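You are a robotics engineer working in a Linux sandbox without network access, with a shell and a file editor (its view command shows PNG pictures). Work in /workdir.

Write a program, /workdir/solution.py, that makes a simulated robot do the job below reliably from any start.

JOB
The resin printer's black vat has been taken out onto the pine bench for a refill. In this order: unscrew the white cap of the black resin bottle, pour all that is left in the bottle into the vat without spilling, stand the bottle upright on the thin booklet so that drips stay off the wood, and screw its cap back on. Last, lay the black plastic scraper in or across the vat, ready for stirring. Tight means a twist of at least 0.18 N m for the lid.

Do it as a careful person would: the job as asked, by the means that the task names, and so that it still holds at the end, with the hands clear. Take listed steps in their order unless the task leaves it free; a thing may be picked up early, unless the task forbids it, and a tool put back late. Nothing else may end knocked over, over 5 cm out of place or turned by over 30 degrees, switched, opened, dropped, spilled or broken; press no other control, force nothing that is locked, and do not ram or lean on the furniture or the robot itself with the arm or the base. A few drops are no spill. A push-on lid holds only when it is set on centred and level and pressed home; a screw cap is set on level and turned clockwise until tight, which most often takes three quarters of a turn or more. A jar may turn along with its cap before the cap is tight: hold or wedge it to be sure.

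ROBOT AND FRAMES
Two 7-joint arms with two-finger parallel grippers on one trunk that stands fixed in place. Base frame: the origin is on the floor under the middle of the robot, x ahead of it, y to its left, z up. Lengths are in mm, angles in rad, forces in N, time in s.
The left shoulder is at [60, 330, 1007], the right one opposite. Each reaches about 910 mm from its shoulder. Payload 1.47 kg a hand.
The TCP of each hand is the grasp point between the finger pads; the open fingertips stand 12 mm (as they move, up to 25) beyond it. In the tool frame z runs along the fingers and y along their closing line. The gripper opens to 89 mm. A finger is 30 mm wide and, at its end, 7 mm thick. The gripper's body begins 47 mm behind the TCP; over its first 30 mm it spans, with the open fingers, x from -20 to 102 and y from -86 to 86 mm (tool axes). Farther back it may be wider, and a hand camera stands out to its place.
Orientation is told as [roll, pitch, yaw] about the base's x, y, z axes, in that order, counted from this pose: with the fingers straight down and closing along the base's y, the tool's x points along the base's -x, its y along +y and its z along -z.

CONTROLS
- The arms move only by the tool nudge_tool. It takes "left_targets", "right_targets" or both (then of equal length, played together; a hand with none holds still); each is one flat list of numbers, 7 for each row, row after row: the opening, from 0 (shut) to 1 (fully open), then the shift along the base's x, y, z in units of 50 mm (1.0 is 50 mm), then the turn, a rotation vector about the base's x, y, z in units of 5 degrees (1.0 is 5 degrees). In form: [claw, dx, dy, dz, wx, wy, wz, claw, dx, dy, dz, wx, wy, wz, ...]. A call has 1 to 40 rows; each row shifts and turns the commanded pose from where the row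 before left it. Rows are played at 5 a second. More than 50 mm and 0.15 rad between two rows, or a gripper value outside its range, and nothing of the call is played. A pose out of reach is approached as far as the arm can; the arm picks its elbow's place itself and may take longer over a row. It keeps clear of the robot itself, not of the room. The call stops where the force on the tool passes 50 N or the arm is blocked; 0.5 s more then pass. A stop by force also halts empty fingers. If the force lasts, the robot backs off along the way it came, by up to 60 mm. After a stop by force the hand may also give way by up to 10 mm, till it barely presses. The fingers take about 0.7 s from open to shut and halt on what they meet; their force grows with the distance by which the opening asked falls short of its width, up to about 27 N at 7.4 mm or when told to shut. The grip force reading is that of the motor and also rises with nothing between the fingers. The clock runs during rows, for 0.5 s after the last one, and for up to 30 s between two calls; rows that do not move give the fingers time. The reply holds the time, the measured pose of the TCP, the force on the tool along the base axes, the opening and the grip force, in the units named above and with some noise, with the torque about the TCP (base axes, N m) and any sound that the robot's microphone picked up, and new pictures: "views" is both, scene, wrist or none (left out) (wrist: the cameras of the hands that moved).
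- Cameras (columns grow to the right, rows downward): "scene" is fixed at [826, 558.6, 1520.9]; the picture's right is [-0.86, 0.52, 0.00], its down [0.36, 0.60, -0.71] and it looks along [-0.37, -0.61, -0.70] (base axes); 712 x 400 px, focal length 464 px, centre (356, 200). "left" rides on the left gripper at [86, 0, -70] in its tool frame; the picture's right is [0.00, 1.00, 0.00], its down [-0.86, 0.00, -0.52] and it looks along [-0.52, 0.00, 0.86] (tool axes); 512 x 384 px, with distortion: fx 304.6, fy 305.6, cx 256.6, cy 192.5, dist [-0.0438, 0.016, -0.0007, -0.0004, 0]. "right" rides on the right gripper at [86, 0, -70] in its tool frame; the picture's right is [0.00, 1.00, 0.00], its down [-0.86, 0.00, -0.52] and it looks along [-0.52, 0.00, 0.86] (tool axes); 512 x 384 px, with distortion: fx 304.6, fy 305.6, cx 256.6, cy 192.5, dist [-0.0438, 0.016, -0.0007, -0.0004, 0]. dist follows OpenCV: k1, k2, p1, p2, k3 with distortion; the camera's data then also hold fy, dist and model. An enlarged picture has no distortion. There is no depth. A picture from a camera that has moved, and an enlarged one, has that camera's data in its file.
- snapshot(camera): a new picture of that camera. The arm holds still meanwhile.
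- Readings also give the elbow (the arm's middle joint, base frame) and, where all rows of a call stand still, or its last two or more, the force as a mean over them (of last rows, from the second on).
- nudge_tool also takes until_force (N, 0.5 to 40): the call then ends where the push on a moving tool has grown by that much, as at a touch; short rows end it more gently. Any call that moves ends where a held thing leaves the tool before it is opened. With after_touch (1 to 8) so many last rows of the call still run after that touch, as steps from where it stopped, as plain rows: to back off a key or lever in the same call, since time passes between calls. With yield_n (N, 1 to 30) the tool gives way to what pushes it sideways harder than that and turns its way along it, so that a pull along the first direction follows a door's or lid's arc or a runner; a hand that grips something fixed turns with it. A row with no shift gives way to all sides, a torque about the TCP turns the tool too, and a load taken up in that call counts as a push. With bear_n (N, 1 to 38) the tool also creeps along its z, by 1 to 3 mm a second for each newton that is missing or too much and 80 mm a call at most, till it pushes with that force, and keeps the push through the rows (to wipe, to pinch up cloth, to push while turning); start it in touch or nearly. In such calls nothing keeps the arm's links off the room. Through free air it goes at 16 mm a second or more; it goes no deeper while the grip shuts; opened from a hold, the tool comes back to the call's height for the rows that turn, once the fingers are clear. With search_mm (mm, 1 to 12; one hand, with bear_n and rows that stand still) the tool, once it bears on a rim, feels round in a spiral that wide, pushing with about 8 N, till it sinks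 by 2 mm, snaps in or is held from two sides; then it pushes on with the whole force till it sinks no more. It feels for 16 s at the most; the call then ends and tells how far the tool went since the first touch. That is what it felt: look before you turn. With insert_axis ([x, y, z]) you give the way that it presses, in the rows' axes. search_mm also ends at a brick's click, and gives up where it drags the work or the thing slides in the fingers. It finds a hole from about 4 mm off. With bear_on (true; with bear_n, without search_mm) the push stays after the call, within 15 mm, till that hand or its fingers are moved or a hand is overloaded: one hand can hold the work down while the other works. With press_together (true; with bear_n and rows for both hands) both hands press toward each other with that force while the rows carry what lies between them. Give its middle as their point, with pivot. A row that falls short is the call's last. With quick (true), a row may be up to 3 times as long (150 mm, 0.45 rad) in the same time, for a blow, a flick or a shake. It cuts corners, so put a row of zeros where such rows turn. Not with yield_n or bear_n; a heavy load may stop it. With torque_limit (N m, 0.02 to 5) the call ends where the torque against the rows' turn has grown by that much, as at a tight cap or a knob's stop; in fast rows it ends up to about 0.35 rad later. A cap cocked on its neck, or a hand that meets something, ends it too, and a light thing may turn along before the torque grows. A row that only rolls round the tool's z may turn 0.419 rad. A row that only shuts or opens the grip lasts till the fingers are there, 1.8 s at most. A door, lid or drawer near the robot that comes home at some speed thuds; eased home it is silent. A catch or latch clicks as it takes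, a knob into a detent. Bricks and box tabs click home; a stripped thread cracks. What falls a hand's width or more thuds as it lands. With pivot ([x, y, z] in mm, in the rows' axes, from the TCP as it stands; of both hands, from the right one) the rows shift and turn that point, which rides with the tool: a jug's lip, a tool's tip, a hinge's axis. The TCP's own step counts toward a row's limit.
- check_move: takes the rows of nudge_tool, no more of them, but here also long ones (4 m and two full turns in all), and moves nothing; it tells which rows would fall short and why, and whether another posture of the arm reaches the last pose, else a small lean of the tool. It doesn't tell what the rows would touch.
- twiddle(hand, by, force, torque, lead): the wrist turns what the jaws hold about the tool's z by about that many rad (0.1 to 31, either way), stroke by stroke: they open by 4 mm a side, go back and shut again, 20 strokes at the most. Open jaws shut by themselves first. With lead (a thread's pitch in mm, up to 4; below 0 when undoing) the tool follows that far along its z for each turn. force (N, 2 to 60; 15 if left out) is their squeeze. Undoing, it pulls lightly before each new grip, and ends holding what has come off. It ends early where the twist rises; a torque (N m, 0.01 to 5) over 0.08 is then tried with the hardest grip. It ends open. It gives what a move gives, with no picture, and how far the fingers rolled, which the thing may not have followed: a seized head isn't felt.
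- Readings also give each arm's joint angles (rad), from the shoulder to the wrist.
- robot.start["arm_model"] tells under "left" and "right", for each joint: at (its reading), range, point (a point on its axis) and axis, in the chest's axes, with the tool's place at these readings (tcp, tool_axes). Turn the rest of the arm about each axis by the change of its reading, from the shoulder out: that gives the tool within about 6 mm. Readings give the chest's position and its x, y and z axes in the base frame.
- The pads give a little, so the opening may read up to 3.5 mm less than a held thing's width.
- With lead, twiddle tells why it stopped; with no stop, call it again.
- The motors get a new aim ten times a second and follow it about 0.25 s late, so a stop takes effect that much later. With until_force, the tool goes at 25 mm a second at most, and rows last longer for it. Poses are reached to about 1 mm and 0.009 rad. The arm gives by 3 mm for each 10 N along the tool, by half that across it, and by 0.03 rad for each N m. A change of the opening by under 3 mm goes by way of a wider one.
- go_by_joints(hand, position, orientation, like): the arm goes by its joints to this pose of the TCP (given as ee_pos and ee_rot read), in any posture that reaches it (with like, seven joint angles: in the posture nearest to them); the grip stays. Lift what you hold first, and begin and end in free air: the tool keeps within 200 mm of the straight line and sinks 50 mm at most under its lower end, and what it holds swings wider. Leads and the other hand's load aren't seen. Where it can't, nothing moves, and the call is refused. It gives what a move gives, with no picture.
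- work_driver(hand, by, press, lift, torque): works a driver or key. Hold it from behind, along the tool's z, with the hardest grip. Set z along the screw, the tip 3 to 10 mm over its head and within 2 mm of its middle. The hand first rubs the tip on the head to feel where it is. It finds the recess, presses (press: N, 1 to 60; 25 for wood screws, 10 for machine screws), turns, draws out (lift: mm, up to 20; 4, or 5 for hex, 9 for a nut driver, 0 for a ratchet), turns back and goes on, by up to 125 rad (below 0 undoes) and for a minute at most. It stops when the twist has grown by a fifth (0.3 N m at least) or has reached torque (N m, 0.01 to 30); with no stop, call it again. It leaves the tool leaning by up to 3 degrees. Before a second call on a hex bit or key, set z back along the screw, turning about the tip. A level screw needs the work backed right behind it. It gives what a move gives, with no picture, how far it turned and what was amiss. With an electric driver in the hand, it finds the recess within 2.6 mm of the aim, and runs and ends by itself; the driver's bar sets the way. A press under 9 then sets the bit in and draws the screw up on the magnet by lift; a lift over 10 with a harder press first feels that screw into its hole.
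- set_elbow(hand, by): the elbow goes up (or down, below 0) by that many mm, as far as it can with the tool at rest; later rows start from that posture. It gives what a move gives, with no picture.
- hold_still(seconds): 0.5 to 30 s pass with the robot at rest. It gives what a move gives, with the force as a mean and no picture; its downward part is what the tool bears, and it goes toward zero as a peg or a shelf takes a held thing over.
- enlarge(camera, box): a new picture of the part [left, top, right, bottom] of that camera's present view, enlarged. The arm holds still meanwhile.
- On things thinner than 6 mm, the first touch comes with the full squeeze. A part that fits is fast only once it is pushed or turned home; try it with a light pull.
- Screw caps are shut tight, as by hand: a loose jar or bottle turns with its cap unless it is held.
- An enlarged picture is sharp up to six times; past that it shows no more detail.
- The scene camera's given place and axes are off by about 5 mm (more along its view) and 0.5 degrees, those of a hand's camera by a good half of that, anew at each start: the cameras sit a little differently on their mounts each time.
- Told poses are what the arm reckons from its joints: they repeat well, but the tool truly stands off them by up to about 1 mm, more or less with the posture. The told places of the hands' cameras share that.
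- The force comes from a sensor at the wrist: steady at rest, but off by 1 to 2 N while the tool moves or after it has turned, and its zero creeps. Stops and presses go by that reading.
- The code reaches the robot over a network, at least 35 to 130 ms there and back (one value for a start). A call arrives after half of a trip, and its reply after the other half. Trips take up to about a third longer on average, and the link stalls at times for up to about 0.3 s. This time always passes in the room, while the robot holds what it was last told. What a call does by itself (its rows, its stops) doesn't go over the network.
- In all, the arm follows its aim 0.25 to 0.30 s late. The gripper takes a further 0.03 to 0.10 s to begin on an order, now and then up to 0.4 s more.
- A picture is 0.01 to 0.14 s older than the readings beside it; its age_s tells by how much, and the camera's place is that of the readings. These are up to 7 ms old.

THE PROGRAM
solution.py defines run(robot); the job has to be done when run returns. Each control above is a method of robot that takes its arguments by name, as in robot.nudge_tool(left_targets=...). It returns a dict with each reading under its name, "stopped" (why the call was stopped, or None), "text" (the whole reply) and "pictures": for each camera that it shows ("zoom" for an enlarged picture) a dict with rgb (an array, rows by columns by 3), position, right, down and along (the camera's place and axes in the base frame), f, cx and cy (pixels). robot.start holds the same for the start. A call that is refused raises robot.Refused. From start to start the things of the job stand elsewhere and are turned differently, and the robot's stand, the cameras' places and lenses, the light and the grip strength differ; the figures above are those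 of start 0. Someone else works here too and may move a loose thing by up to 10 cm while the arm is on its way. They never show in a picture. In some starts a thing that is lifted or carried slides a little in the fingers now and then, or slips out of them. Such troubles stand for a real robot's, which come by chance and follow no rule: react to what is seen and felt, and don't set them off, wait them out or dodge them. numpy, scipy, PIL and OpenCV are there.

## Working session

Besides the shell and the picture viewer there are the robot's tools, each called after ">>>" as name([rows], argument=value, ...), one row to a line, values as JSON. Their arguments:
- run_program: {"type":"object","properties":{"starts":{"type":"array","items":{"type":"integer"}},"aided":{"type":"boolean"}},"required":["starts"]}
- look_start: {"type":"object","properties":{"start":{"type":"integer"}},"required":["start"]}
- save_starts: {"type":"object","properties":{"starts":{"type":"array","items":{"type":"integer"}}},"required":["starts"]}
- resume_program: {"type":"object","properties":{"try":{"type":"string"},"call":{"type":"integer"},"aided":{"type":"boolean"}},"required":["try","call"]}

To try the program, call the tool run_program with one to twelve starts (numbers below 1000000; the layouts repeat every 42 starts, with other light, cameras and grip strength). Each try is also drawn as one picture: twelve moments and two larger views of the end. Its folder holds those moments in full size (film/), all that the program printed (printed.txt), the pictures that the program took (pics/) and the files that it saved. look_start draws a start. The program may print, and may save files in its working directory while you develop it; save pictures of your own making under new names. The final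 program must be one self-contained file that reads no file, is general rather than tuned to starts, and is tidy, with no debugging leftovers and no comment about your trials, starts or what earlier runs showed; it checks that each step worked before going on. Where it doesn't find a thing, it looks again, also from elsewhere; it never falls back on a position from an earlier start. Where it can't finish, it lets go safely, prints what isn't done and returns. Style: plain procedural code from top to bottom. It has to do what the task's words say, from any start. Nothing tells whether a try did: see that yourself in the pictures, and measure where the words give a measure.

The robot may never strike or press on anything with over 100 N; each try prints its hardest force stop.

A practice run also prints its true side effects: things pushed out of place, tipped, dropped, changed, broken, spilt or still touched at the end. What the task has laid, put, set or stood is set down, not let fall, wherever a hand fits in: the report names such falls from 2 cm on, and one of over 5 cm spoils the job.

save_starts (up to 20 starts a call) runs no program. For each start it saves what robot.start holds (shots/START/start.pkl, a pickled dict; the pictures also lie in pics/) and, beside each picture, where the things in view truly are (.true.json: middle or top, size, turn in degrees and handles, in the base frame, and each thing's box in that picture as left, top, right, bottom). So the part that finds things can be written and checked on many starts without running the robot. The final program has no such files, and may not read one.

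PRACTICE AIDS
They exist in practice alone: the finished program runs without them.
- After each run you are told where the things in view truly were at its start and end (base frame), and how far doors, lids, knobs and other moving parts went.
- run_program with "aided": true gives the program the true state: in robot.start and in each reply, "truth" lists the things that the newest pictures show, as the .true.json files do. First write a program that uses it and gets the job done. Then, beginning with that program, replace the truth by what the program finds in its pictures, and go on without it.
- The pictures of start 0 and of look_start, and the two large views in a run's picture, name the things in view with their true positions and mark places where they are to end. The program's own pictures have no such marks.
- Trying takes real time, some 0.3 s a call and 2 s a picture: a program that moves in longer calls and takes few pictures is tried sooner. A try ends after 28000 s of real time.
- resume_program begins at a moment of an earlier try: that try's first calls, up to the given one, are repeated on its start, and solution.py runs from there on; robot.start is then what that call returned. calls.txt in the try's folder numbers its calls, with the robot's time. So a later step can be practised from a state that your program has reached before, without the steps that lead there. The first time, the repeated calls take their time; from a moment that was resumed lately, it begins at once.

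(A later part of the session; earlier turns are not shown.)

>>> run_program(starts=[10,11,12,13,14,15,16,28], aided=true)

```text
start 10: the program ran to its end; ended at 445 s after 320 calls; force stops 0; side effects: resin bottle tipped; picture: runs/020_start10/film.png
truly, at the start (base frame, mm): resin bottle middle [861.0, 57.0, 859.0], turned -161.0 degrees; resin vat middle [670.0, 0.0, 795.0], turned 90.0 degrees; booklet middle [848.0, -258.0, 782.0], turned -89.0 degrees; plastic scraper middle [903.0, -142.0, 786.0], turned 1.0 degrees
truly, at the end (base frame, mm): resin bottle middle [781.0, -123.0, 818.0], turned -45.0 degrees; resin vat middle [670.0, -20.0, 795.0], turned 85.0 degrees; booklet middle [848.0, -258.0, 782.0], turned -89.0 degrees; plastic scraper middle [802.0, -152.0, 786.0], turned 20.0 degrees; lid middle [654.0, 269.0, 788.0], turned 116.0 degrees; tile case front clasp middle [856.0, 443.0, 966.0], turned to -0.0 degrees (shut 0.0, open 60.0); wooden tile middle [812.0, 493.0, 938.0], turned -8.0 degrees; plywood card middle [787.0, 322.0, 806.0], turned 1.0 degrees; plywood card middle [790.0, 323.0, 802.0], turned 1.0 degrees; plywood card middle [790.0, 323.0, 798.0], turned -1.0 degrees; plywood card middle [790.0, 324.0, 794.0], turned 0.0 degrees; plywood card middle [787.0, 322.0, 790.0], turned -1.0 degrees; plywood card middle [788.0, 321.0, 786.0], turned 0.0 degrees
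truly, parts that move: tile case front clasp turns from 0 (shut) to 60 (open) degrees: -0 at the start, -0 to -0 on the way, -0 at the end; wash and cure station door turns from 0 (shut) to 110 (open) degrees: 0 at the start, 0 to 0 on the way, 0 at the end; wash and cure station power switch turns from -7 (shut) to 7 (open) degrees: -7 at the start, -7 to -7 on the way, -7 at the end; wash and cure station start button slides from 0 (shut) to 3 (open) mm: -0 at the start, -0 to -0 on the way, -0 at the end; wash and cure station mode dial turns from 0 (shut) to 70 (open) degrees: -0 at the start, -0 to -0 on the way, -0 at the end
park cap: the bottle slipped out of the right hand
pour: the bottle was not found
pour: the bottle was not found
pour: the bottle was not found
pour: the bottle was not found
pour: the bottle was not found
Not done: pour the resin; stand the bottle on the booklet; screw the cap back on; lay the scraper in the vat; check the result
calls 320 time 445.2

start 11: the program ran to its end; ended at 446 s after 252 calls; force stops 0; side effects: none; picture: runs/020_start11/film.png
truly, at the start (base frame, mm): resin bottle middle [887.0, 159.0, 859.0], turned 102.0 degrees; resin vat middle [620.0, 50.0, 795.0], turned 90.0 degrees; booklet middle [645.0, -206.0, 782.0], turned 62.0 degrees; plastic scraper middle [900.0, -131.0, 786.0], turned 96.0 degrees
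truly, at the end (base frame, mm): resin bottle middle [632.0, -205.0, 863.0], turned 45.0 degrees; resin vat middle [620.0, 50.0, 795.0], turned 90.0 degrees; booklet middle [642.0, -206.0, 782.0], turned 62.0 degrees; plastic scraper middle [914.0, -191.0, 786.0], turned 160.0 degrees; lid middle [632.0, -205.0, 938.0], turned 56.0 degrees; tile case front clasp middle [806.0, 493.0, 966.0], turned to -0.0 degrees (shut 0.0, open 60.0); plywood card middle [737.0, 372.0, 806.0], turned 1.0 degrees; plywood card middle [740.0, 373.0, 802.0], turned 1.0 degrees; plywood card middle [740.0, 373.0, 798.0], turned -1.0 degrees; wash and cure station door middle [951.0, 52.0, 1127.0], turned to 0.0 degrees (shut 0.0, open 110.0); plywood card middle [740.0, 374.0, 794.0], turned 0.0 degrees; wooden tile middle [762.0, 543.0, 938.0], turned -8.0 degrees; plywood card middle [737.0, 372.0, 790.0], turned -1.0 degrees; plywood card middle [738.0, 371.0, 786.0], turned 0.0 degrees; plywood card middle [740.0, 372.0, 782.0], turned 1.0 degrees
truly, parts that move: tile case front clasp turns from 0 (shut) to 60 (open) degrees: -0 at the start, -0 to -0 on the way, -0 at the end; wash and cure station door turns from 0 (shut) to 110 (open) degrees: 0 at the start, 0 to 0 on the way, 0 at the end; wash and cure station power switch turns from -7 (shut) to 7 (open) degrees: -7 at the start, -7 to -7 on the way, -7 at the end; wash and cure station start button slides from 0 (shut) to 3 (open) mm: -0 at the start, -0 to -0 on the way, -0 at the end; wash and cure station mode dial turns from 0 (shut) to 70 (open) degrees: -0 at the start, -0 to -0 on the way, -0 at the end; resin printer print button slides from 0 (shut) to 3 (open) mm: -0 at the start, -0 to -0 on the way, -0 at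 the end
scraper into vat: the scraper is out of reach
scraper into vat: the scraper is out of reach
scraper into vat: the scraper is out of reach
scraper into vat: the scraper is out of reach
scraper into vat: the scraper is out of reach
Not done: lay the scraper in the vat; check the result
calls 252 time 438.8

start 12: the program ran to its end; ended at 466 s after 269 calls; force stops 0; side effects: none; picture: runs/020_start12/film.png
truly, at the start (base frame, mm): resin bottle middle [770.0, 290.0, 859.0], turned 113.0 degrees; resin vat middle [590.0, 113.0, 795.0], turned -162.0 degrees; booklet middle [651.0, -98.0, 782.0], turned -4.0 degrees; plastic scraper middle [799.0, 4.0, 786.0], turned 74.0 degrees
truly, at the end (base frame, mm): resin bottle middle [641.0, -98.0, 863.0], turned 70.0 degrees; resin vat middle [590.0, 113.0, 795.0], turned -162.0 degrees; booklet middle [647.0, -98.0, 782.0], turned -5.0 degrees; plastic scraper middle [590.0, 110.0, 793.0], turned 19.0 degrees; lid middle [641.0, -98.0, 938.0], turned 76.0 degrees; wash and cure station door middle [901.0, 102.0, 1127.0], turned to 0.0 degrees (shut 0.0, open 110.0); plywood card middle [687.0, 422.0, 806.0], turned 1.0 degrees; plywood card middle [690.0, 423.0, 802.0], turned 1.0 degrees; plywood card middle [690.0, 423.0, 798.0], turned -1.0 degrees; plywood card middle [687.0, 422.0, 790.0], turned -1.0 degrees; plywood card middle [688.0, 421.0, 786.0], turned 0.0 degrees
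truly, parts that move: wash and cure station door turns from 0 (shut) to 110 (open) degrees: 0 at the start, 0 to 0 on the way, 0 at the end; wash and cure station power switch turns from -7 (shut) to 7 (open) degrees: -7 at the start, -7 to -7 on the way, -7 at the end; wash and cure station start button slides from 0 (shut) to 3 (open) mm: -0 at the start, -0 to -0 on the way, -0 at the end; wash and cure station mode dial turns from 0 (shut) to 70 (open) degrees: -0 at the start, -0 to -0 on the way, -0 at the end; resin printer print button slides from 0 (shut) to 3 (open) mm: -0 at the start, -0 to -0 on the way, -0 at the end
calls 269 time 465.7

start 13: the program ran to its end; ended at 406 s after 225 calls; force stops 0; side effects: none; picture: runs/020_start13/film.png
truly, at the start (base frame, mm): resin bottle middle [701.0, 55.0, 859.0], turned 104.0 degrees; resin vat middle [570.0, 0.0, 795.0], turned 90.0 degrees; booklet middle [725.0, -123.0, 782.0], turned 179.0 degrees; plastic scraper middle [828.0, -254.0, 786.0], turned 4.0 degrees; lid middle [701.0, 55.0, 933.0], turned 103.0 degrees
truly, at the end (base frame, mm): resin bottle middle [718.0, -123.0, 863.0], turned 68.0 degrees; resin vat middle [570.0, 0.0, 795.0], turned 90.0 degrees; booklet middle [723.0, -123.0, 782.0], turned 178.0 degrees; plastic scraper middle [568.0, -3.0, 793.0], turned 90.0 degrees; lid middle [718.0, -124.0, 938.0], turned 84.0 degrees; tile case front clasp middle [756.0, 443.0, 966.0], turned to -0.0 degrees (shut 0.0, open 60.0); wooden tile middle [712.0, 493.0, 938.0], turned -8.0 degrees; plywood card middle [687.0, 322.0, 806.0], turned 1.0 degrees; plywood card middle [690.0, 323.0, 802.0], turned 1.0 degrees; wooden tile middle [762.0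, 486.0, 938.0], turned -8.0 degrees; clear tile case lid middle [765.0, 510.0, 973.0], turned -8.0 degrees; plywood card middle [690.0, 323.0, 798.0], turned -1.0 degrees; plywood card middle [690.0, 324.0, 794.0], turned 0.0 degrees; plywood card middle [687.0, 322.0, 790.0], turned -1.0 degrees; plywood card middle [688.0, 321.0, 786.0], turned 0.0 degrees; plywood card middle [690.0, 322.0, 782.0], turned 1.0 degrees
truly, parts that move: wash and cure station door turns from 0 (shut) to 110 (open) degrees: 0 at the start, 0 to 0 on the way, 0 at the end; tile case front clasp turns from 0 (shut) to 60 (open) degrees: -0 at the start, -0 to -0 on the way, -0 at the end; wash and cure station mode dial turns from 0 (shut) to 70 (open) degrees: -0 at the start, -0 to -0 on the way, -0 at the end; wash and cure station start button slides from 0 (shut) to 3 (open) mm: -0 at the start, -0 to -0 on the way, -0 at the end; wash and cure station power switch turns from -7 (shut) to 7 (open) degrees: -7 at the start, -7 to -7 on the way, -7 at the end; resin printer print button slides from 0 (shut) to 3 (open) mm: -0 at the start, -0 to -0 on the way, -0 at the end
calls 225 time 405.5

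start 14: the program ran to its end; ended at 454 s after 262 calls; force stops 0; side effects: none; picture: runs/020_start14/film.png
truly, at the start (base frame, mm): resin bottle middle [731.0, 244.0, 859.0], turned 54.0 degrees; resin vat middle [635.0, 55.0, 795.0], turned 53.0 degrees; booklet middle [653.0, -158.0, 782.0], turned 164.0 degrees; plastic scraper middle [844.0, -116.0, 786.0], turned 85.0 degrees
truly, at the end (base frame, mm): resin bottle middle [637.0, -160.0, 863.0], turned -7.0 degrees; resin vat middle [635.0, 55.0, 795.0], turned 53.0 degrees; booklet middle [650.0, -157.0, 782.0], turned 163.0 degrees; plastic scraper middle [634.0, 50.0, 793.0], turned 54.0 degrees; lid middle [637.0, -160.0, 938.0], turned 6.0 degrees; tile case front clasp middle [806.0, 493.0, 966.0], turned to -0.0 degrees (shut 0.0, open 60.0); plywood card middle [737.0, 372.0, 806.0], turned 1.0 degrees; plywood card middle [740.0, 373.0, 802.0], turned 1.0 degrees; plywood card middle [740.0, 373.0, 798.0], turned -1.0 degrees; wash and cure station door middle [951.0, 52.0, 1127.0], turned to 0.0 degrees (shut 0.0, open 110.0); plywood card middle [740.0, 374.0, 794.0], turned 0.0 degrees; wooden tile middle [762.0, 543.0, 938.0], turned -8.0 degrees; plywood card middle [737.0, 372.0, 790.0], turned -1.0 degrees; plywood card middle [738.0, 371.0, 786.0], turned 0.0 degrees; plywood card middle [740.0, 372.0, 782.0], turned 1.0 degrees
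truly, parts that move: tile case front clasp turns from 0 (shut) to 60 (open) degrees: -0 at the start, -0 to -0 on the way, -0 at the end; wash and cure station door turns from 0 (shut) to 110 (open) degrees: 0 at the start, 0 to 0 on the way, 0 at the end; wash and cure station power switch turns from -7 (shut) to 7 (open) degrees: -7 at the start, -7 to -7 on the way, -7 at the end; wash and cure station start button slides from 0 (shut) to 3 (open) mm: -0 at the start, -0 to -0 on the way, -0 at the end; wash and cure station mode dial turns from 0 (shut) to 70 (open) degrees: -0 at the start, -0 to -0 on the way, -0 at the end; resin printer print button slides from 0 (shut) to 3 (open) mm: -0 at the start, -0 to -0 on the way, -0 at the end
calls 262 time 452.9

start 15: the program ran to its end; ended at 469 s after 261 calls; force stops 0; side effects: none; picture: runs/020_start15/film.png
truly, at the start (base frame, mm): resin bottle middle [773.0, 108.0, 859.0], turned 110.0 degrees; resin vat middle [620.0, 50.0, 795.0], turned 90.0 degrees; booklet middle [640.0, -215.0, 782.0], turned 157.0 degrees; plastic scraper middle [907.0, -166.0, 786.0], turned -84.0 degrees
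truly, at the end (base frame, mm): resin bottle middle [624.0, -214.0, 863.0], turned 6.0 degrees; resin vat middle [620.0, 50.0, 795.0], turned 90.0 degrees; booklet middle [637.0, -215.0, 782.0], turned 156.0 degrees; plastic scraper middle [621.0, 52.0, 793.0], turned -89.0 degrees; lid middle [624.0, -214.0, 938.0], turned 16.0 degrees; tile case front clasp middle [806.0, 493.0, 966.0], turned to -0.0 degrees (shut 0.0, open 60.0); plywood card middle [737.0, 372.0, 806.0], turned 1.0 degrees; plywood card middle [740.0, 373.0, 802.0], turned 1.0 degrees; plywood card middle [740.0, 373.0, 798.0], turned -1.0 degrees; wash and cure station door middle [951.0, 52.0, 1127.0], turned to 0.0 degrees (shut 0.0, open 110.0); plywood card middle [740.0, 374.0, 794.0], turned 0.0 degrees; wooden tile middle [762.0, 543.0, 938.0], turned -8.0 degrees; plywood card middle [737.0, 372.0, 790.0], turned -1.0 degrees; plywood card middle [738.0, 371.0, 786.0], turned 0.0 degrees; plywood card middle [740.0, 372.0, 782.0], turned 1.0 degrees
truly, parts that move: tile case front clasp turns from 0 (shut) to 60 (open) degrees: -0 at the start, -0 to -0 on the way, -0 at the end; wash and cure station door turns from 0 (shut) to 110 (open) degrees: 0 at the start, 0 to 0 on the way, 0 at the end; wash and cure station power switch turns from -7 (shut) to 7 (open) degrees: -7 at the start, -7 to -7 on the way, -7 at the end; wash and cure station start button slides from 0 (shut) to 3 (open) mm: -0 at the start, -0 to -0 on the way, -0 at the end; wash and cure station mode dial turns from 0 (shut) to 70 (open) degrees: -0 at the start, -0 to -0 on the way, -0 at the end; resin printer print button slides from 0 (shut) to 3 (open) mm: -0 at the start, -0 to -0 on the way, -0 at the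 end
calls 261 time 468.1

start 16: the program ran to its end; ended at 386 s after 218 calls; force stops 0; side effects: none; picture: runs/020_start16/film.png
truly, at the start (base frame, mm): resin bottle middle [680.0, 169.0, 859.0], turned 149.0 degrees; resin vat middle [620.0, 0.0, 795.0], turned 90.0 degrees; booklet middle [658.0, -265.0, 782.0], turned -153.0 degrees; plastic scraper middle [790.0, -77.0, 786.0], turned -165.0 degrees
truly, at the end (base frame, mm): resin bottle middle [645.0, -264.0, 863.0], turned 82.0 degrees; resin vat middle [620.0, 0.0, 795.0], turned 90.0 degrees; booklet middle [655.0, -264.0, 782.0], turned -154.0 degrees; plastic scraper middle [620.0, -4.0, 793.0], turned -90.0 degrees; lid middle [645.0, -264.0, 938.0], turned 97.0 degrees; tile case front clasp middle [806.0, 443.0, 966.0], turned to -0.0 degrees (shut 0.0, open 60.0); wooden tile middle [762.0, 493.0, 938.0], turned -8.0 degrees; plywood card middle [737.0, 322.0, 806.0], turned 1.0 degrees; plywood card middle [740.0, 323.0, 802.0], turned 1.0 degrees; plywood card middle [740.0, 323.0, 798.0], turned -1.0 degrees; plywood card middle [740.0, 324.0, 794.0], turned 0.0 degrees; plywood card middle [737.0, 322.0, 790.0], turned -1.0 degrees; wooden tile middle [812.0, 486.0, 938.0], turned -8.0 degrees; clear tile case lid middle [815.0, 510.0, 973.0], turned -8.0 degrees; plywood card middle [738.0, 321.0, 786.0], turned 0.0 degrees; plywood card middle [740.0, 322.0, 782.0], turned 1.0 degrees
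truly, parts that move: tile case front clasp turns from 0 (shut) to 60 (open) degrees: -0 at the start, -0 to -0 on the way, -0 at the end; wash and cure station door turns from 0 (shut) to 110 (open) degrees: 0 at the start, 0 to 0 on the way, 0 at the end; wash and cure station mode dial turns from 0 (shut) to 70 (open) degrees: -0 at the start, -0 to -0 on the way, -0 at the end; wash and cure station start button slides from 0 (shut) to 3 (open) mm: -0 at the start, -0 to -0 on the way, -0 at the end; wash and cure station power switch turns from -7 (shut) to 7 (open) degrees: -7 at the start, -7 to -7 on the way, -7 at the end; resin printer print button slides from 0 (shut) to 3 (open) mm: -0 at the start, -0 to -0 on the way, -0 at the end
calls 218 time 385.7

start 28: the program ran to its end; ended at 407 s after 224 calls; force stops 0; side effects: none; picture: runs/020_start28/film.png
truly, at the start (base frame, mm): resin bottle middle [662.0, 278.0, 859.0], turned 73.0 degrees; resin vat middle [670.0, 100.0, 795.0], turned 90.0 degrees; booklet middle [890.0, -151.0, 782.0], turned 34.0 degrees; plastic scraper middle [856.0, 34.0, 786.0], turned -126.0 degrees; lid middle [662.0, 278.0, 933.0], turned 72.0 degrees
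truly, at the end (base frame, mm): resin bottle middle [882.0, -151.0, 863.0], turned 21.0 degrees; resin vat middle [670.0, 100.0, 795.0], turned 90.0 degrees; booklet middle [888.0, -151.0, 782.0], turned 34.0 degrees; plastic scraper middle [667.0, 103.0, 793.0], turned -90.0 degrees; lid middle [882.0, -151.0, 938.0], turned 28.0 degrees
truly, parts that move: wash and cure station door turns from 0 (shut) to 110 (open) degrees: 0 at the start, 0 to 0 on the way, 0 at the end; wash and cure station mode dial turns from 0 (shut) to 70 (open) degrees: -0 at the start, -0 to -0 on the way, -0 at the end; wash and cure station start button slides from 0 (shut) to 3 (open) mm: -0 at the start, -0 to -0 on the way, -0 at the end; wash and cure station power switch turns from -7 (shut) to 7 (open) degrees: -7 at the start, -7 to -7 on the way, -7 at the end; tile case front clasp turns from 0 (shut) to 60 (open) degrees: -0 at the start, -0 to -0 on the way, -0 at the end
calls 224 time 406.1
```

```bash
cd /workdir && ls runs | tail -12 && grep "MOVED\|!!" runs/020*/log.txt | cut -c1-220 | head -60; cat lg; wc -l src/*.py
```

```text
018_start7
018_start8
018_start9
019_start2
020_start10
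020_start11
020_start12
020_start13
020_start14
020_start15
020_start16
020_start28
runs/020_start10/log.txt:  !! travel Trouble('the bottle slipped out of the right hand')
runs/020_start10/log.txt:  ## MOVED resin bottle [700.0, 172.0, 878.0] [781.0, -123.0, 818.0] 88
runs/020_start10/log.txt:  ## MOVED resin vat [670.0, 0.0, 795.0] [670.0, -20.0, 795.0] 0
runs/020_start10/log.txt:   !! find Trouble('the bottle was not found')
runs/020_start10/log.txt:   !! find Trouble('the bottle was not found')
runs/020_start10/log.txt:   !! find Trouble('the bottle was not found')
runs/020_start10/log.txt:   !! find Trouble('the bottle was not found')
runs/020_start10/log.txt:   !! find Trouble('the bottle was not found')
runs/020_start11/log.txt:  ## MOVED plastic scraper [868.0, -148.0, 786.0] [914.0, -191.0, 786.0] 0
runs/020_start11/log.txt:  !! take Trouble('the scraper is out of reach')
runs/020_start11/log.txt:   !! take Trouble('the scraper is out of reach')
runs/020_start11/log.txt:   !! take Trouble('the scraper is out of reach')
runs/020_start11/log.txt:   !! take Trouble('the scraper is out of reach')
runs/020_start11/log.txt:   !! take Trouble('the scraper is out of reach')
runs/020_start12/log.txt:  ## MOVED plastic scraper [772.0, -100.0, 786.0] [808.0, -145.0, 786.0] 0
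runs/020_start14/log.txt:  ## MOVED resin bottle [701.0, 234.0, 873.0] [715.0, 233.0, 859.0] 0
#!/bin/sh
# ./lg RUN_startS from to  : compact log (T=1 keeps torques, A=1 keeps everything)
[ -z "$T" ] && TT='s/ T\[[^]]*\]//'
[ -z "$A" ] && SK='plywood\| snap \|< search\|< fit\|> travel\|> look_at\|> still\|> locate' || SK='plywood'
sed -e "$TT" -e 's/ q\[[^]]*\]//; s/ truetilt 0//; s/  */ /g; s/, /,/g; s/stopped in row \([0-9]*\) ([a-z]* hand): the \([a-z]* [a-z]* [a-z]*\).*/STOP \1 \2/; s/ nudg//; s/\] t[0-9]* /] /' /workdir/runs/$1*/log.txt | awk -v a="$2" -v b="$3" '{ if (match($0,/^ ?\[[0-9]+\]/)) {s=$0; sub(/^ ?\[/,"",s); n=s+0} if (n>=a && n<=b) print }' | grep -v "$SK" | cut -c1-130
   96 src/a_base.py
  197 src/b_see.py
  310 src/c_arm.py
  161 src/d_look.py
  680 src/e_job.py
 1444 total
```

```bash
cd /workdir && cat src/e_job.py
```

```text
# ---------------------------------------------------------------- taking and putting

def hover(hand, goal, distance):
    """The pose from which a grip is entered and to which it is left: behind a side grip, above any other."""
    back, up = (1.5, 0.3) if goal[2, 2] > -0.35 else (0.3 * length(goal[:2, 2]), 1.0)
    pose = shift(*placed(turn(z=heading_of(goal)), [-back * distance, 0, up * distance])) @ goal
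    return raised(hand, pose, pose[2, 3])


def take(name, choose_grip):
    """Grip a standing thing. choose_grip gives the hand, its pose, the opening to go in with and the width to expect."""
    for _ in range(6):
        hand, goal, gap, expected = choose_grip()
        if other(hand) not in HELD:
            go_home(other(hand))
        claw(hand, max(gap, 70))
        above = hover(hand, goal, 70)
        travel(hand, above)
        before = THINGS[name]
        if not locate(name, [look(hand)]):
            find(name)
            continue
        if has_moved(name, before, 12):
            continue
        spin = turned_by(name, before)
        goal = shift(*THINGS[name][:3, 3]) @ turn(z=spin) @ shift(*-before[:3, 3]) @ goal
        CLAW[hand] = gap / 89
        glide(hand, hover(hand, goal, 40))
        if not still_there(name, [look(hand)], 5):
            continue
        feel(hand, goal, 4, stride=5)
        if length(difference(tool(hand), goal)[0]) < 4 and still_there(name, [look(hand)], 7):
            claw(hand, 0)
            if abs(width(hand) - expected) < 5:
                hold(hand, name, inverse(tool(hand)) @ THINGS[name], gap)
                look_at_load(hand)
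                return
            claw(hand, gap)
        glide(hand, above)
    raise Trouble(f"the {name} could not be gripped")


def hold(hand, name, pose, gap):
    HELD[hand] = {"name": name, "pose": pose, "width": width(hand), "gap": gap}
    follow_held()


def release(hand):
    claw(hand, HELD.pop(hand)["gap"])


def draw_back(hand):
    glide(hand, hover(hand, tool(hand), 20), hover(hand, tool(hand), 65), stride=15)


def tool_for(hand, pose):
    """The tool pose that brings a hand's load to this pose."""
    return pose @ inverse(HELD[hand]["pose"])


def upright_at(hand, place, heading):
    """The tool pose with this heading that stands a hand's load upright on a place."""
    return tool_for(hand, shift(*place[:3, 3]) @ turn(z=heading - heading_of(tool_for(hand, np.eye(4)))))


def set_down(hand, goal):
    """Lower the load until it bears and, if that is at about the expected height, let go and draw back."""
    name = HELD[hand]["name"]
    glide(hand, shift(z=max(tool(hand)[2, 3] - goal[2, 3], 6)) @ goal)
    touched = feel(hand, shift(z=-10) @ goal)
    early = tool(hand)[2, 3] - goal[2, 3]
    if not touched or early > 10:
        raise Trouble(f"the {name} did not come to rest where it should")
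    release(hand)
    THINGS[name] = shift(*THINGS[name][:2, 3], ground(THINGS[name])) @ turn(z=yaw_of(THINGS[name]))
    draw_back(hand)


def lift(hand):
    """Lift a load just clear of the bench. One that slides far in the fingers is put back, to be gripped anew."""
    name, start = HELD[hand]["name"], tool(hand)
    if THINGS[name][2, 3] < BENCH + 12:
        glide(hand, raised(hand, start, start[2, 3] + BENCH + 18 - THINGS[name][2, 3]), stride=8)
        look_at_load(hand)
        if THINGS[name][2, 3] < BENCH + 9:
            feel(hand, start)
            release(hand)
            raise Trouble(f"the {name} slid in the {hand} hand")


def carry(hand, goal_of, height):
    """Carry a load to a height over its goal. goal_of gives the tool's goal for the load as it sits at the time."""
    lift(hand)
    travel(hand, shift(z=height) @ goal_of())
    look_at_load(hand)


def free_spots(near, things, room, step=12):
    """Places on the bench with this much room round them, nearest first."""
    points = placed(THINGS["bench"], block((50, 340), (50, 640), (0, 0), step=step)[::2])
    points = points[distance_to(things, points, level=True) > room]
    return [shift(*point) for point in points[np.argsort(length(points[:, :2] - near[:2, 3]))]]


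def put_away(hand):
    """Set a load down on the nearest free place of the bench."""
    name, gap = HELD[hand]["name"], HELD[hand]["gap"]
    others = without(THINGS, name)
    for spot in free_spots(THINGS[name], others, 45):
        goal = upright_at(hand, spot, heading_of(tool(hand)))
        rim = placed(goal @ HELD[hand]["pose"], SURFACE[name])
        if (stretch(hand, goal) < STRETCH - 8 and gripper_room(goal, gap, others) > 8
                and distance_to(others, rim, level=True).min() > 15):
            carry(hand, lambda: goal, 16)
            return set_down(hand, upright_at(hand, spot, heading_of(goal)))
    raise Trouble(f"no free place for the {name}")


# ---------------------------------------------------------------- opening the bottle

def reach(hand, place):
    return length(place[:2, 3] - shoulder(hand)[:2])


def side_heading(place):
    return bearing("right", place) + 14


def side_grip(place):
    return shift(*place[:3, 3]) @ shift(z=BOTTLE_HOLD) @ pointing(side_heading(place), 80)


def cap_grip(place, heading, tilt):
    """Tool pose on a cap whose lower edge is at this place; a leaning tool puts the pads' low corners on its axis."""
    return shift(*place[:3, 3]) @ shift(z=2) @ pointing(heading, tilt) @ shift(15 * min(tilt / 40, 1), 0, -fingertip(36))


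def cap_on(bottle):
    return bottle @ shift(z=CAP_SEAT)


def pinch_cap(hand):
    claw(hand, 0)
    if abs(width(hand) - CAP_WIDTH) > 3.5:
        raise Trouble(f"the cap is not between the {hand} fingers")


def workable(place, margin):
    """Whether the right hand can hold the bottle here while the left turns its cap from above."""
    things = without(THINGS, "bottle")
    turns = [cap_grip(shift(z=30) @ cap_on(place), side_heading(place) + angle, 0) for angle in (-40, 40)]
    return (place[1, 3] > THINGS["vat"][1, 3] - 30 and reach("right", place) < 865 - margin
            and gripper_room(side_grip(place), 89, things) > 8
            and all(stretch("left", pose) < STRETCH - margin and gripper_room(pose, 54, things) > 8 for pose in turns))


def work_place():
    for room in (70, 55, 45):
        for spot in free_spots(THINGS["bottle"], without(THINGS, "bottle"), room):
            if workable(spot, 12):
                return spot
    raise Trouble("no free place to open the bottle")


def left_grip_on_cap():
    cap = cap_on(THINGS["bottle"])
    for tilt, aside in itertools.product((0, 20, 30, 40, 50, 58), (0, -20, 20)):
        goal = cap_grip(cap, bearing("left", cap) + aside, tilt)
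        if stretch("left", goal) < STRETCH - 8 and posture("left", goal, 60, without(THINGS, "bottle")) is not None:
            return "left", goal, 60, CAP_WIDTH
    raise Trouble("the bottle is out of reach")


def right_grip_on_body():
    if reach("right", THINGS["bottle"]) > 875:
        raise Trouble("the bottle is too far for the right hand")
    if not wrist_is_up("right"):
        go_home("left")
        go_home("right")
        change_posture("right", side_ready(), True)
    return "right", side_grip(THINGS["bottle"]), 89, BOTTLE_WIDTH


def hold_bottle():
    """Take the bottle from the side with the right hand; the left first fetches one that stands too far for that."""
    if not HELD and reach("right", THINGS["bottle"]) > 865 and "cap" not in THINGS:
        take("bottle", left_grip_on_cap)
    if holding("left", "bottle"):
        place, heading = work_place(), heading_of(tool("left"))
        carry("left", lambda: upright_at("left", place, heading), 16)
        set_down("left", upright_at("left", place, heading))
    if not holding("right", "bottle"):
        take("bottle", right_grip_on_body)


def steady_bottle():
    """Hold the bottle, standing on the bench, where both hands can work on it."""
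    hold_bottle()
    if THINGS["bottle"][2, 3] > BENCH + 6 or not workable(THINGS["bottle"], 0):
        place = work_place()
        carry("right", lambda: upright_at("right", place, side_heading(place)), 16)
        goal = upright_at("right", place, side_heading(place))
        glide("right", shift(z=12) @ goal)
        if not feel("right", shift(z=-10) @ goal):
            raise Trouble("the bottle did not come to stand on the bench")
    look_at_load("right")


def unscrew_cap():
    if "cap" in THINGS:
        return
    steady_bottle()
    if not is_capped("right"):
        THINGS["cap"] = THINGS["bottle"]
        return
    cap, first = cap_on(THINGS["bottle"]), heading_of(tool("right")) - 40
    claw("left", 54)
    travel("left", hover("left", cap_grip(cap, first, 0), 45))
    glide("left", shift(z=24) @ cap_grip(cap, first, 0))
    if feel("left", cap_grip(cap, first, 0), 5, stride=4):
        raise Trouble("the left fingers met something on their way round the cap")
    for stroke in range(12):
        grips = [cap_grip(shift(z=min(0.75 * (stroke + part), 3)) @ cap, first + 80 * part, 0)
                 for part in np.linspace(0, 1, 15)]
        glide("left", grips[0])
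        pinch_cap("left")
        if play("left", grips[1:]):
            raise Trouble("the left hand could not turn the cap")
        if stroke >= 3 and not feel("left", shift(z=12) @ tool("left"), 4, stride=1):
            break
        claw("left", 48)
    else:
        raise Trouble("the cap does not come off")
    play("left", line(tool("left"), shift(z=14) @ tool("left"), 4))
    pinch_cap("left")
    hold("left", "cap", inverse(cap_grip(np.eye(4), 0, 0)), 54)


def parking(near):
    """A left tool pose that stands the cap on the bench where the right hand can fetch it."""
    things = without(THINGS, "cap")
    later = dict(things, bottle=THINGS["booklet"])
    for spot in free_spots(near, things, 55) + free_spots(near, things, 35):
        if reach("left", spot) > 705 or reach("right", spot) > 845 or right_grip_on_cap(spot, 40, later) is None:
            continue
        for heading in (50, 20, 80, -10, -40):
            goal = cap_grip(spot, heading, 0)
            angles = posture("left", goal, 54, things)
            if angles is not None and room_between_arms("left", angles) > 15:
                return goal
    raise Trouble("no free place for the cap")


def park_cap():
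    if holding("left", "cap"):
        place = THINGS["cap"]
        if apart(place, THINGS["bottle"]) < 50:
            glide("left", raised("left", shift(-20, 100) @ tool("left"), tool("left")[2, 3] + 20), stride=15)
        if holding("right", "bottle"):
            carry("right", lambda: shift(33, -100) @ pouring_pose(0), 0)
        goal = parking(place)
        carry("left", lambda: goal, 15)
        set_down("left", goal)
    go_home("left")
    find("cap")


# ---------------------------------------------------------------- pouring

def pouring_pose(roll):
    """Tool pose, rolled about the fingers, with the bottle's lip over the vat and everything clear of the rim."""
    vat, held = THINGS["vat"], HELD["right"]["pose"]
    pose = upright_at("right", vat, side_heading(vat) + 4) @ turn(z=roll)
    lip = placed(pose, placed(held, [0, 0, NECK_TOP]) + [0, 14, 0])
    spout = (pose @ held)[:2, 2] * 8
    hull = np.vstack([placed(held, SURFACE["bottle"]), GRIPPER_BODY, *finger_parts(70)])
    return shift(*(vat[:2, 3] - lip[:2] - spout), BENCH + 45 - placed(pose, hull)[:, 2].min()) @ pose


def roll_of(pose):
    return np.degrees(np.arctan2(-pose[2, 1], pose[2, 0]))


def roll_bottle(roll, step):
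    count = int(abs(roll - roll_of(tool("right"))) / step) + 1
    poses = [pouring_pose(angle) for angle in np.linspace(roll_of(tool("right")), roll, count + 1)]
    if play("right", line(tool("right"), poses[1], 5, max(step, 2)) + poses[2:]):
        raise Trouble("the right hand met something over the vat")


def load(hand, seconds):
    call("hold_still", seconds=seconds)
    follow_held()
    return -STATE[hand + "_mean force"][2]


def bottle_over_vat():
    watch("vat", "left")
    for _ in range(4):
        carry("right", lambda: pouring_pose(0), 0)
        roll_bottle(45, 4)
        level = pouring_pose(0)
        if watch("vat", "left"):
            return
        glide("right", shift(z=15) @ level)
    raise Trouble("the vat does not stay put")


def pour():
    """Tip the bottle slowly and let it drain; tip it once more if it has not become plainly lighter."""
    hold_bottle()
    for _ in range(2):
        bottle_over_vat()
        before = load("right", 1)
        for roll in (75, 95, 110, 130, 152):
            look_at_load("right")
            roll_bottle(roll, 1.0)
            load("right", 1.5)
        load("right", 15)
        roll_bottle(45, 4)
        poured = before - load("right", 1)
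        look_at_load("right")
        roll_bottle(0, 4)
        if poured > 0.25:
            return
    if is_capped("right"):
        raise Trouble("the bottle's mouth is not open")


def on_booklet(margin):
    """Whether the bottle's middle is this far inside the booklet's edges."""
    x, y, _ = abs(placed(inverse(THINGS["booklet"]), THINGS["bottle"][:3, 3]))
    return x < 50 - margin and y < 65 - margin


def over_booklet():
    return upright_at("right", shift(z=4) @ THINGS["booklet"], side_heading(THINGS["booklet"]))


def stand_on_booklet():
    hold_bottle()
    travel("left", vantage("left", 1))
    watch("booklet", "left")
    for _ in range(4):
        carry("right", over_booklet, 16)
        if watch("booklet", "left"):
            break
    set_down("right", over_booklet())
    if not locate("bottle", [look("right")]):
        find("bottle")
    locate("booklet", [look(hand) for hand in HANDS])
    if not on_booklet(33):
        raise Trouble("the bottle is not wholly on the booklet")


# ---------------------------------------------------------------- closing the bottle

def right_grip_on_cap(cap, tilt, things):
    for aside in (0, 20, -20, 40, -40, 65, -65):
        goal = cap_grip(cap, bearing("right", cap) + aside, tilt)
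        if posture("right", goal, 56, things) is not None:
            return goal
    return None


def grip_for_capping():
    for tilt in (40, 48, 56):
        goal = right_grip_on_cap(THINGS["cap"], tilt, without(THINGS, "cap"))
        seat = right_grip_on_cap(cap_on(THINGS["bottle"]), tilt, without(THINGS, "cap", "bottle"))
        if goal is not None and seat is not None:
            return "right", goal, 56, CAP_WIDTH
    raise Trouble("the cap is out of reach")


def pressed(poses, forces):
    """Commanded poses that make the springy right arm press straight down while the tool stays at these poses."""
    angles, commands = joints("right"), []
    for pose, force in zip(poses, forces):
        angles = solve("right", pose, angles)[0]
        slopes = jacobian(*chain("right", angles))
        give = slopes @ (slopes[2] * -force / JOINT_STIFFNESS)
        commands.append(stepped(pose, give[:3], np.degrees(give[3:])))
    return commands


def command_right(start, end):
    """Change the commanded pose of the right tool while it presses on something."""
    if play("right", line(start, end, 6) + [end] * 3, start=start):
        raise Trouble("the right hand could not press on the cap")


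def wrench():
    return np.array([STATE["right_mean force"], STATE["right_torque"]])


def bearing_point(unloaded, height):
    """Where the right hand's push passes a height of the bottle, as a level offset from its axis, and that push."""
    push, torque = wrench() - unloaded
    moment = 1000 * torque + np.cross(tool("right")[:3, 3] - placed(THINGS["bottle"], [0, 0, height]), push)
    return np.array([-moment[1], moment[0]]) / max(push[2], 1), push[2]


def over_neck():
    return upright_at("right", cap_on(THINGS["bottle"]), bearing("right", THINGS["bottle"]))


def before_neck():
    return shift(*placed(turn(z=bearing("right", THINGS["bottle"])), [-50, 0, 0])) @ over_neck()


def seat_cap():
    """Set the cap over the neck. Where it lands on the rim, shift it toward the side that bears."""
    if not holding("right", "cap"):
        go_home("left")
        go_home("right")
        find("bottle", "cap")
        take("cap", grip_for_capping)
    carry("right", before_neck, 40)
    before = THINGS["bottle"]
    if not locate("bottle", [look("right")]):
        find("bottle")
    if has_moved("bottle", before, 15):
        raise Trouble("the bottle has been moved")
    aim, step = over_neck(), np.zeros(2)
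    glide("right", shift(z=30) @ aim, stride=12)
    for _ in range(10):
        glide("right", shift(z=19) @ aim, stride=6)
        unloaded = wrench()
        if not feel("right", shift(z=-8) @ aim, 2.5):
            break
        command = pressed([tool("right")], [14])[0]
        command_right(tool("right"), command)
        side, _ = bearing_point(unloaded, NECK_TOP)
        command_right(command, tool("right"))
        if tool("right")[2, 3] - aim[2, 3] < 6:
            release("right")
            del THINGS["cap"]
            return
        step = 1.2 * side / length(side) + 0.4 * step
        aim = shift(*step) @ aim
    glide("right", shift(z=30) @ aim, stride=8)
    raise Trouble("the cap did not go over the neck")


def screwing_plan():
    """Tool tilt, middle heading and half stroke with which the right hand can turn the cap where the bottle stands."""
    cap, things = cap_on(THINGS["bottle"]), without(THINGS, "bottle")
    for tilt, half in ((40, 28), (40, 20), (46, 20), (52, 20), (58, 16), (28, 28)):
        for aside in (0, -20, 20, -45, 45):
            middle = bearing("right", cap) + aside
            if all(posture("right", cap_grip(cap, middle + angle, tilt), 54, things) is not None
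                   for angle in (-half, 0, half)):
                return tilt, middle, half
    raise Trouble("the bottle's neck is out of reach")


def press_down(grip, force):
    """Press the gripped bottle onto its foot so that the push runs through the foot's middle. Gives the sideways
    shift of the commanded pose, and the force to be commanded, that this takes."""
    unloaded, command, aside, asked = wrench(), grip, np.eye(4), force
    for tries_left in range(4, -1, -1):
        start, command = command, aside @ pressed([grip], [asked])[0]
        command_right(start, command)
        off_middle, push = bearing_point(unloaded, 0)
        if push < force / 4:
            raise Trouble("the fingers slide down the cap")
        if not tries_left or (length(off_middle) < 12 and abs(push - force) < 3):
            return aside, asked
        aside = shift(*np.clip(-0.07 * off_middle, -2, 2)) @ aside
        asked = min(asked + force - push, 1.8 * force)


def screw_stroke(tilt, middle, half, press, twist):
    """Turn the cap clockwise once, pressing the bottle onto the booklet to hold it. Tells whether the twist was met."""
    if not still_there("bottle", [look("right")], 14):
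        raise Trouble("the capped bottle is not between the fingers")
    inward = np.clip(0.25 * (THINGS["booklet"] - THINGS["bottle"])[:2, 3], -1, 1)
    cap = shift(*inward, 1) @ cap_on(THINGS["bottle"])
    grips = [cap_grip(cap, middle + angle, tilt) for angle in range(half, -half - 1, -4)]
    glide("right", cap_grip(cap, heading_of(tool("right")), tilt), grips[0], stride=12)
    pinch_cap("right")
    first = min(press, 22)
    aside, asked = press_down(grips[0], first)
    around = [aside @ pose for pose in pressed(grips, asked + np.minimum(6 * np.arange(len(grips)), press - first))]
    stopped = play("right", around[1:], start=around[0], torque_limit=twist)
    if not stopped:
        command_right(around[-1], tool("right"))
    on_cap = tool("right")[2, 3] > grips[0][2, 3] - 6
    claw("right", 54)
    return bool(stopped) and "torque" in stopped and on_cap


def tighten_cap():
    """Run the cap down in long, light strokes; where it stiffens, it has to resist two short, hard ones."""
    if length(difference(tool("right"), cap_on(THINGS["bottle"]))[0]) > 50:
        go_home("right")
        find("bottle")
        tilt, middle, _ = screwing_plan()
        travel("right", shift(z=30) @ cap_grip(cap_on(THINGS["bottle"]), middle, tilt))
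    tilt, middle, half = screwing_plan()
    firm = 0
    for _ in range(int(450 / half)):
        met = screw_stroke(tilt, middle, 14, 30, 0.25) if firm else screw_stroke(tilt, middle, half, 18, 0.14)
        firm = firm + 1 if met else 0
        if firm == 3:
            screw_stroke(tilt, middle, 8, 32, 0.33)
            return draw_back("right")
    raise Trouble("the cap did not become tight")


# ---------------------------------------------------------------- the scraper

def scraper_grips(endwise=False):
    """Grips across the handle, handiest first, and if wanted those on its two ends: tool pose in the scraper's frame,
    opening to go in with, width held."""
    grips = []
    for tilt in (0, 15, 30, 40, 50, 58):
        corner = shift(15 * (tilt > 0))
        for heading, along, lean in itertools.product((0, 180), (22, 42, 62), (0, 6, -6)):
            pose = (shift(along, 0, 2 + 0.45 * abs(lean)) @ turn(z=heading) @ turn(x=lean) @ pointing(0, tilt)
                    @ corner @ shift(z=-fingertip(24)))
            grips.append((tilt + 4 * abs(lean) + abs(along - 35) / 3, pose, 42, 23))
        for heading in (90, -90) * endwise:
            pose = shift(43.5, 0, 6.5) @ pointing(heading, tilt) @ corner @ shift(z=-fingertip(72))
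            grips.append((tilt + 100, pose, 84, 74))
    return [grip[1:] for grip in sorted(grips, key=lambda grip: grip[0])]


def places_in_vat():
    return [THINGS["vat"] @ shift(z=7) @ turn(z=angle) for angle in (0, 180, 12, -12, 168, 192)]


def place_for(hand, grip, gap, heading, places, things, margin=5):
    """The first of the places where a hand can lay the scraper with a grip, coming from this heading, or None."""
    for place in places:
        toward = bearing(hand, place)
        if (abs(wrapped(heading_of(place @ grip) - toward) - wrapped(heading - toward)) < 175 - margin
                and posture(hand, place @ grip, gap, without(things, "scraper"), margin) is not None):
            return place
    return None


def scraper_move(scraper, places, things, grips):
    """The first grip that brings the scraper to one of these places, as hand, tool pose, opening and width, or None."""
    for (grip, gap, expected), hand in itertools.product(grips, HANDS):
        goal = scraper @ grip
        if (posture(hand, goal, gap, without(things, "scraper")) is not None
                and place_for(hand, grip, gap, heading_of(goal), places, things) is not None):
            return hand, goal, gap, expected
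    return None


def is_handy(scraper, grips):
    """Whether one grip brings the scraper from this pose into the vat, once the bottle stands on the booklet."""
    return scraper_move(scraper, places_in_vat(), dict(THINGS, bottle=THINGS["booklet"]), grips) is not None


def handy_places():
    scraper, others, places = THINGS["scraper"], without(THINGS, "scraper"), []
    steep = [grip for grip in scraper_grips() if abs(grip[0][2, 1]) < 0.01 and grip[0][2, 2] < -0.8][::3]
    for spot, yaw in itertools.product(free_spots(scraper, others, 35, step=25), range(0, 360, 20)):
        place = spot @ turn(z=yaw)
        if (len(places) < 150 and on_bench(place, 80)
                and distance_to(others, placed(place, SURFACE["scraper"]), level=True).min() > 15
                and is_handy(place, steep)):
            places.append(place)
    return sorted(places, key=lambda place: apart(place, scraper) + abs(wrapped(yaw_of(place) - yaw_of(scraper))))


def grip_on_scraper(places, endwise):
    grip = scraper_move(THINGS["scraper"], places, THINGS, scraper_grips(endwise))
    if grip is None:
        raise Trouble("the scraper is out of reach")
    return grip


def carry_scraper(places, height, endwise=False):
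    """Bring the scraper to a height over one of these places. Gives the hand, and its pose for laying it down."""
    if not HELD:
        take("scraper", lambda: grip_on_scraper(places, endwise))
    (hand, held), = HELD.items()
    place = place_for(hand, inverse(held["pose"]), held["gap"], heading_of(tool(hand)), places, THINGS, margin=1)
    if place is None:
        put_away(hand)
        raise Trouble("the scraper cannot be laid down as it is held")
    carry(hand, lambda: tool_for(hand, place), height)
    return hand, tool_for(hand, place)


def make_scraper_handy():
    """Move the scraper nearer if it could not be brought into the vat from where it lies."""
    for _ in range(3):
        if HELD or not is_handy(THINGS["scraper"], scraper_grips()):
            hand, goal = carry_scraper(handy_places(), 18, endwise=True)
            set_down(hand, goal)
            if not locate("scraper", [look(hand)]):
                find("scraper")


def scraper_into_vat():
    if not HELD:
        rest()
        find("bottle", "vat", "scraper")
        make_scraper_handy()
    for _ in range(4):
        hand, goal = carry_scraper(places_in_vat(), 45)
        if watch("vat", *HANDS):
            return set_down(hand, goal)
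    raise Trouble("the vat does not stay put")


# ---------------------------------------------------------------- the job

def rest():
    for hand in sorted(HANDS, key=lambda hand: -tool(hand)[2, 3]):
        go_home(hand)


def check_result():
    rest()
    find("bottle", "vat")
    if locate("booklet", [look(hand) for hand in HANDS]) and not on_booklet(22):
        stand_on_booklet()
        rest()


def recover():
    """After a mishap: turn a tipped bottle upright, and ease, open and draw back the hands that hold nothing."""
    if holding("right", "bottle") and roll_of(tool("right")) > 20:
        roll_bottle(0, 4)
    for hand in HANDS[::-1]:
        for _ in range(8):
            if STATE[hand + "_wrist_force"][2] > 5:
                play(hand, [shift(z=5) @ tool(hand)])
        if hand not in HELD and tool(hand)[2, 3] < BENCH + 270:
            claw(hand, 89 if wrist_is_up(hand) else min(89, max(54, width(hand) + 12)))
            draw_back(hand)


def let_go():
    for hand in list(HELD)[::-1]:
        put_away(hand)


def works(step):
    try:
        step()
        return True
    except (Trouble, STATE["robot"].Refused) as trouble:
        print(f"{step.__name__.replace('_', ' ')}: {trouble}")
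        return False


def attempt(step):
    """Try a step several times, the later times with a fresh grip."""
    for number in range(5):
        if works(step):
            return True
        works(recover)
        if number >= 2:
            works(let_go)
    return False


def run(robot):
    STATE.update(robot.start, robot=robot)
    CLAW.update(left=1.0, right=1.0)
    job = [("find the things", survey, make_scraper_handy),
           ("unscrew the cap", unscrew_cap, park_cap),
           ("pour the resin", pour),
           ("stand the bottle on the booklet", stand_on_booklet),
           ("screw the cap back on", seat_cap, tighten_cap),
           ("lay the scraper in the vat", scraper_into_vat),
           ("check the result", check_result)]
    while job and all(attempt(step) for step in job[0][1:]):
        job.pop(0)
    if job:
        if not HELD:
            works(rest)
        print("Not done:", "; ".join(words for words, *_ in job))
```

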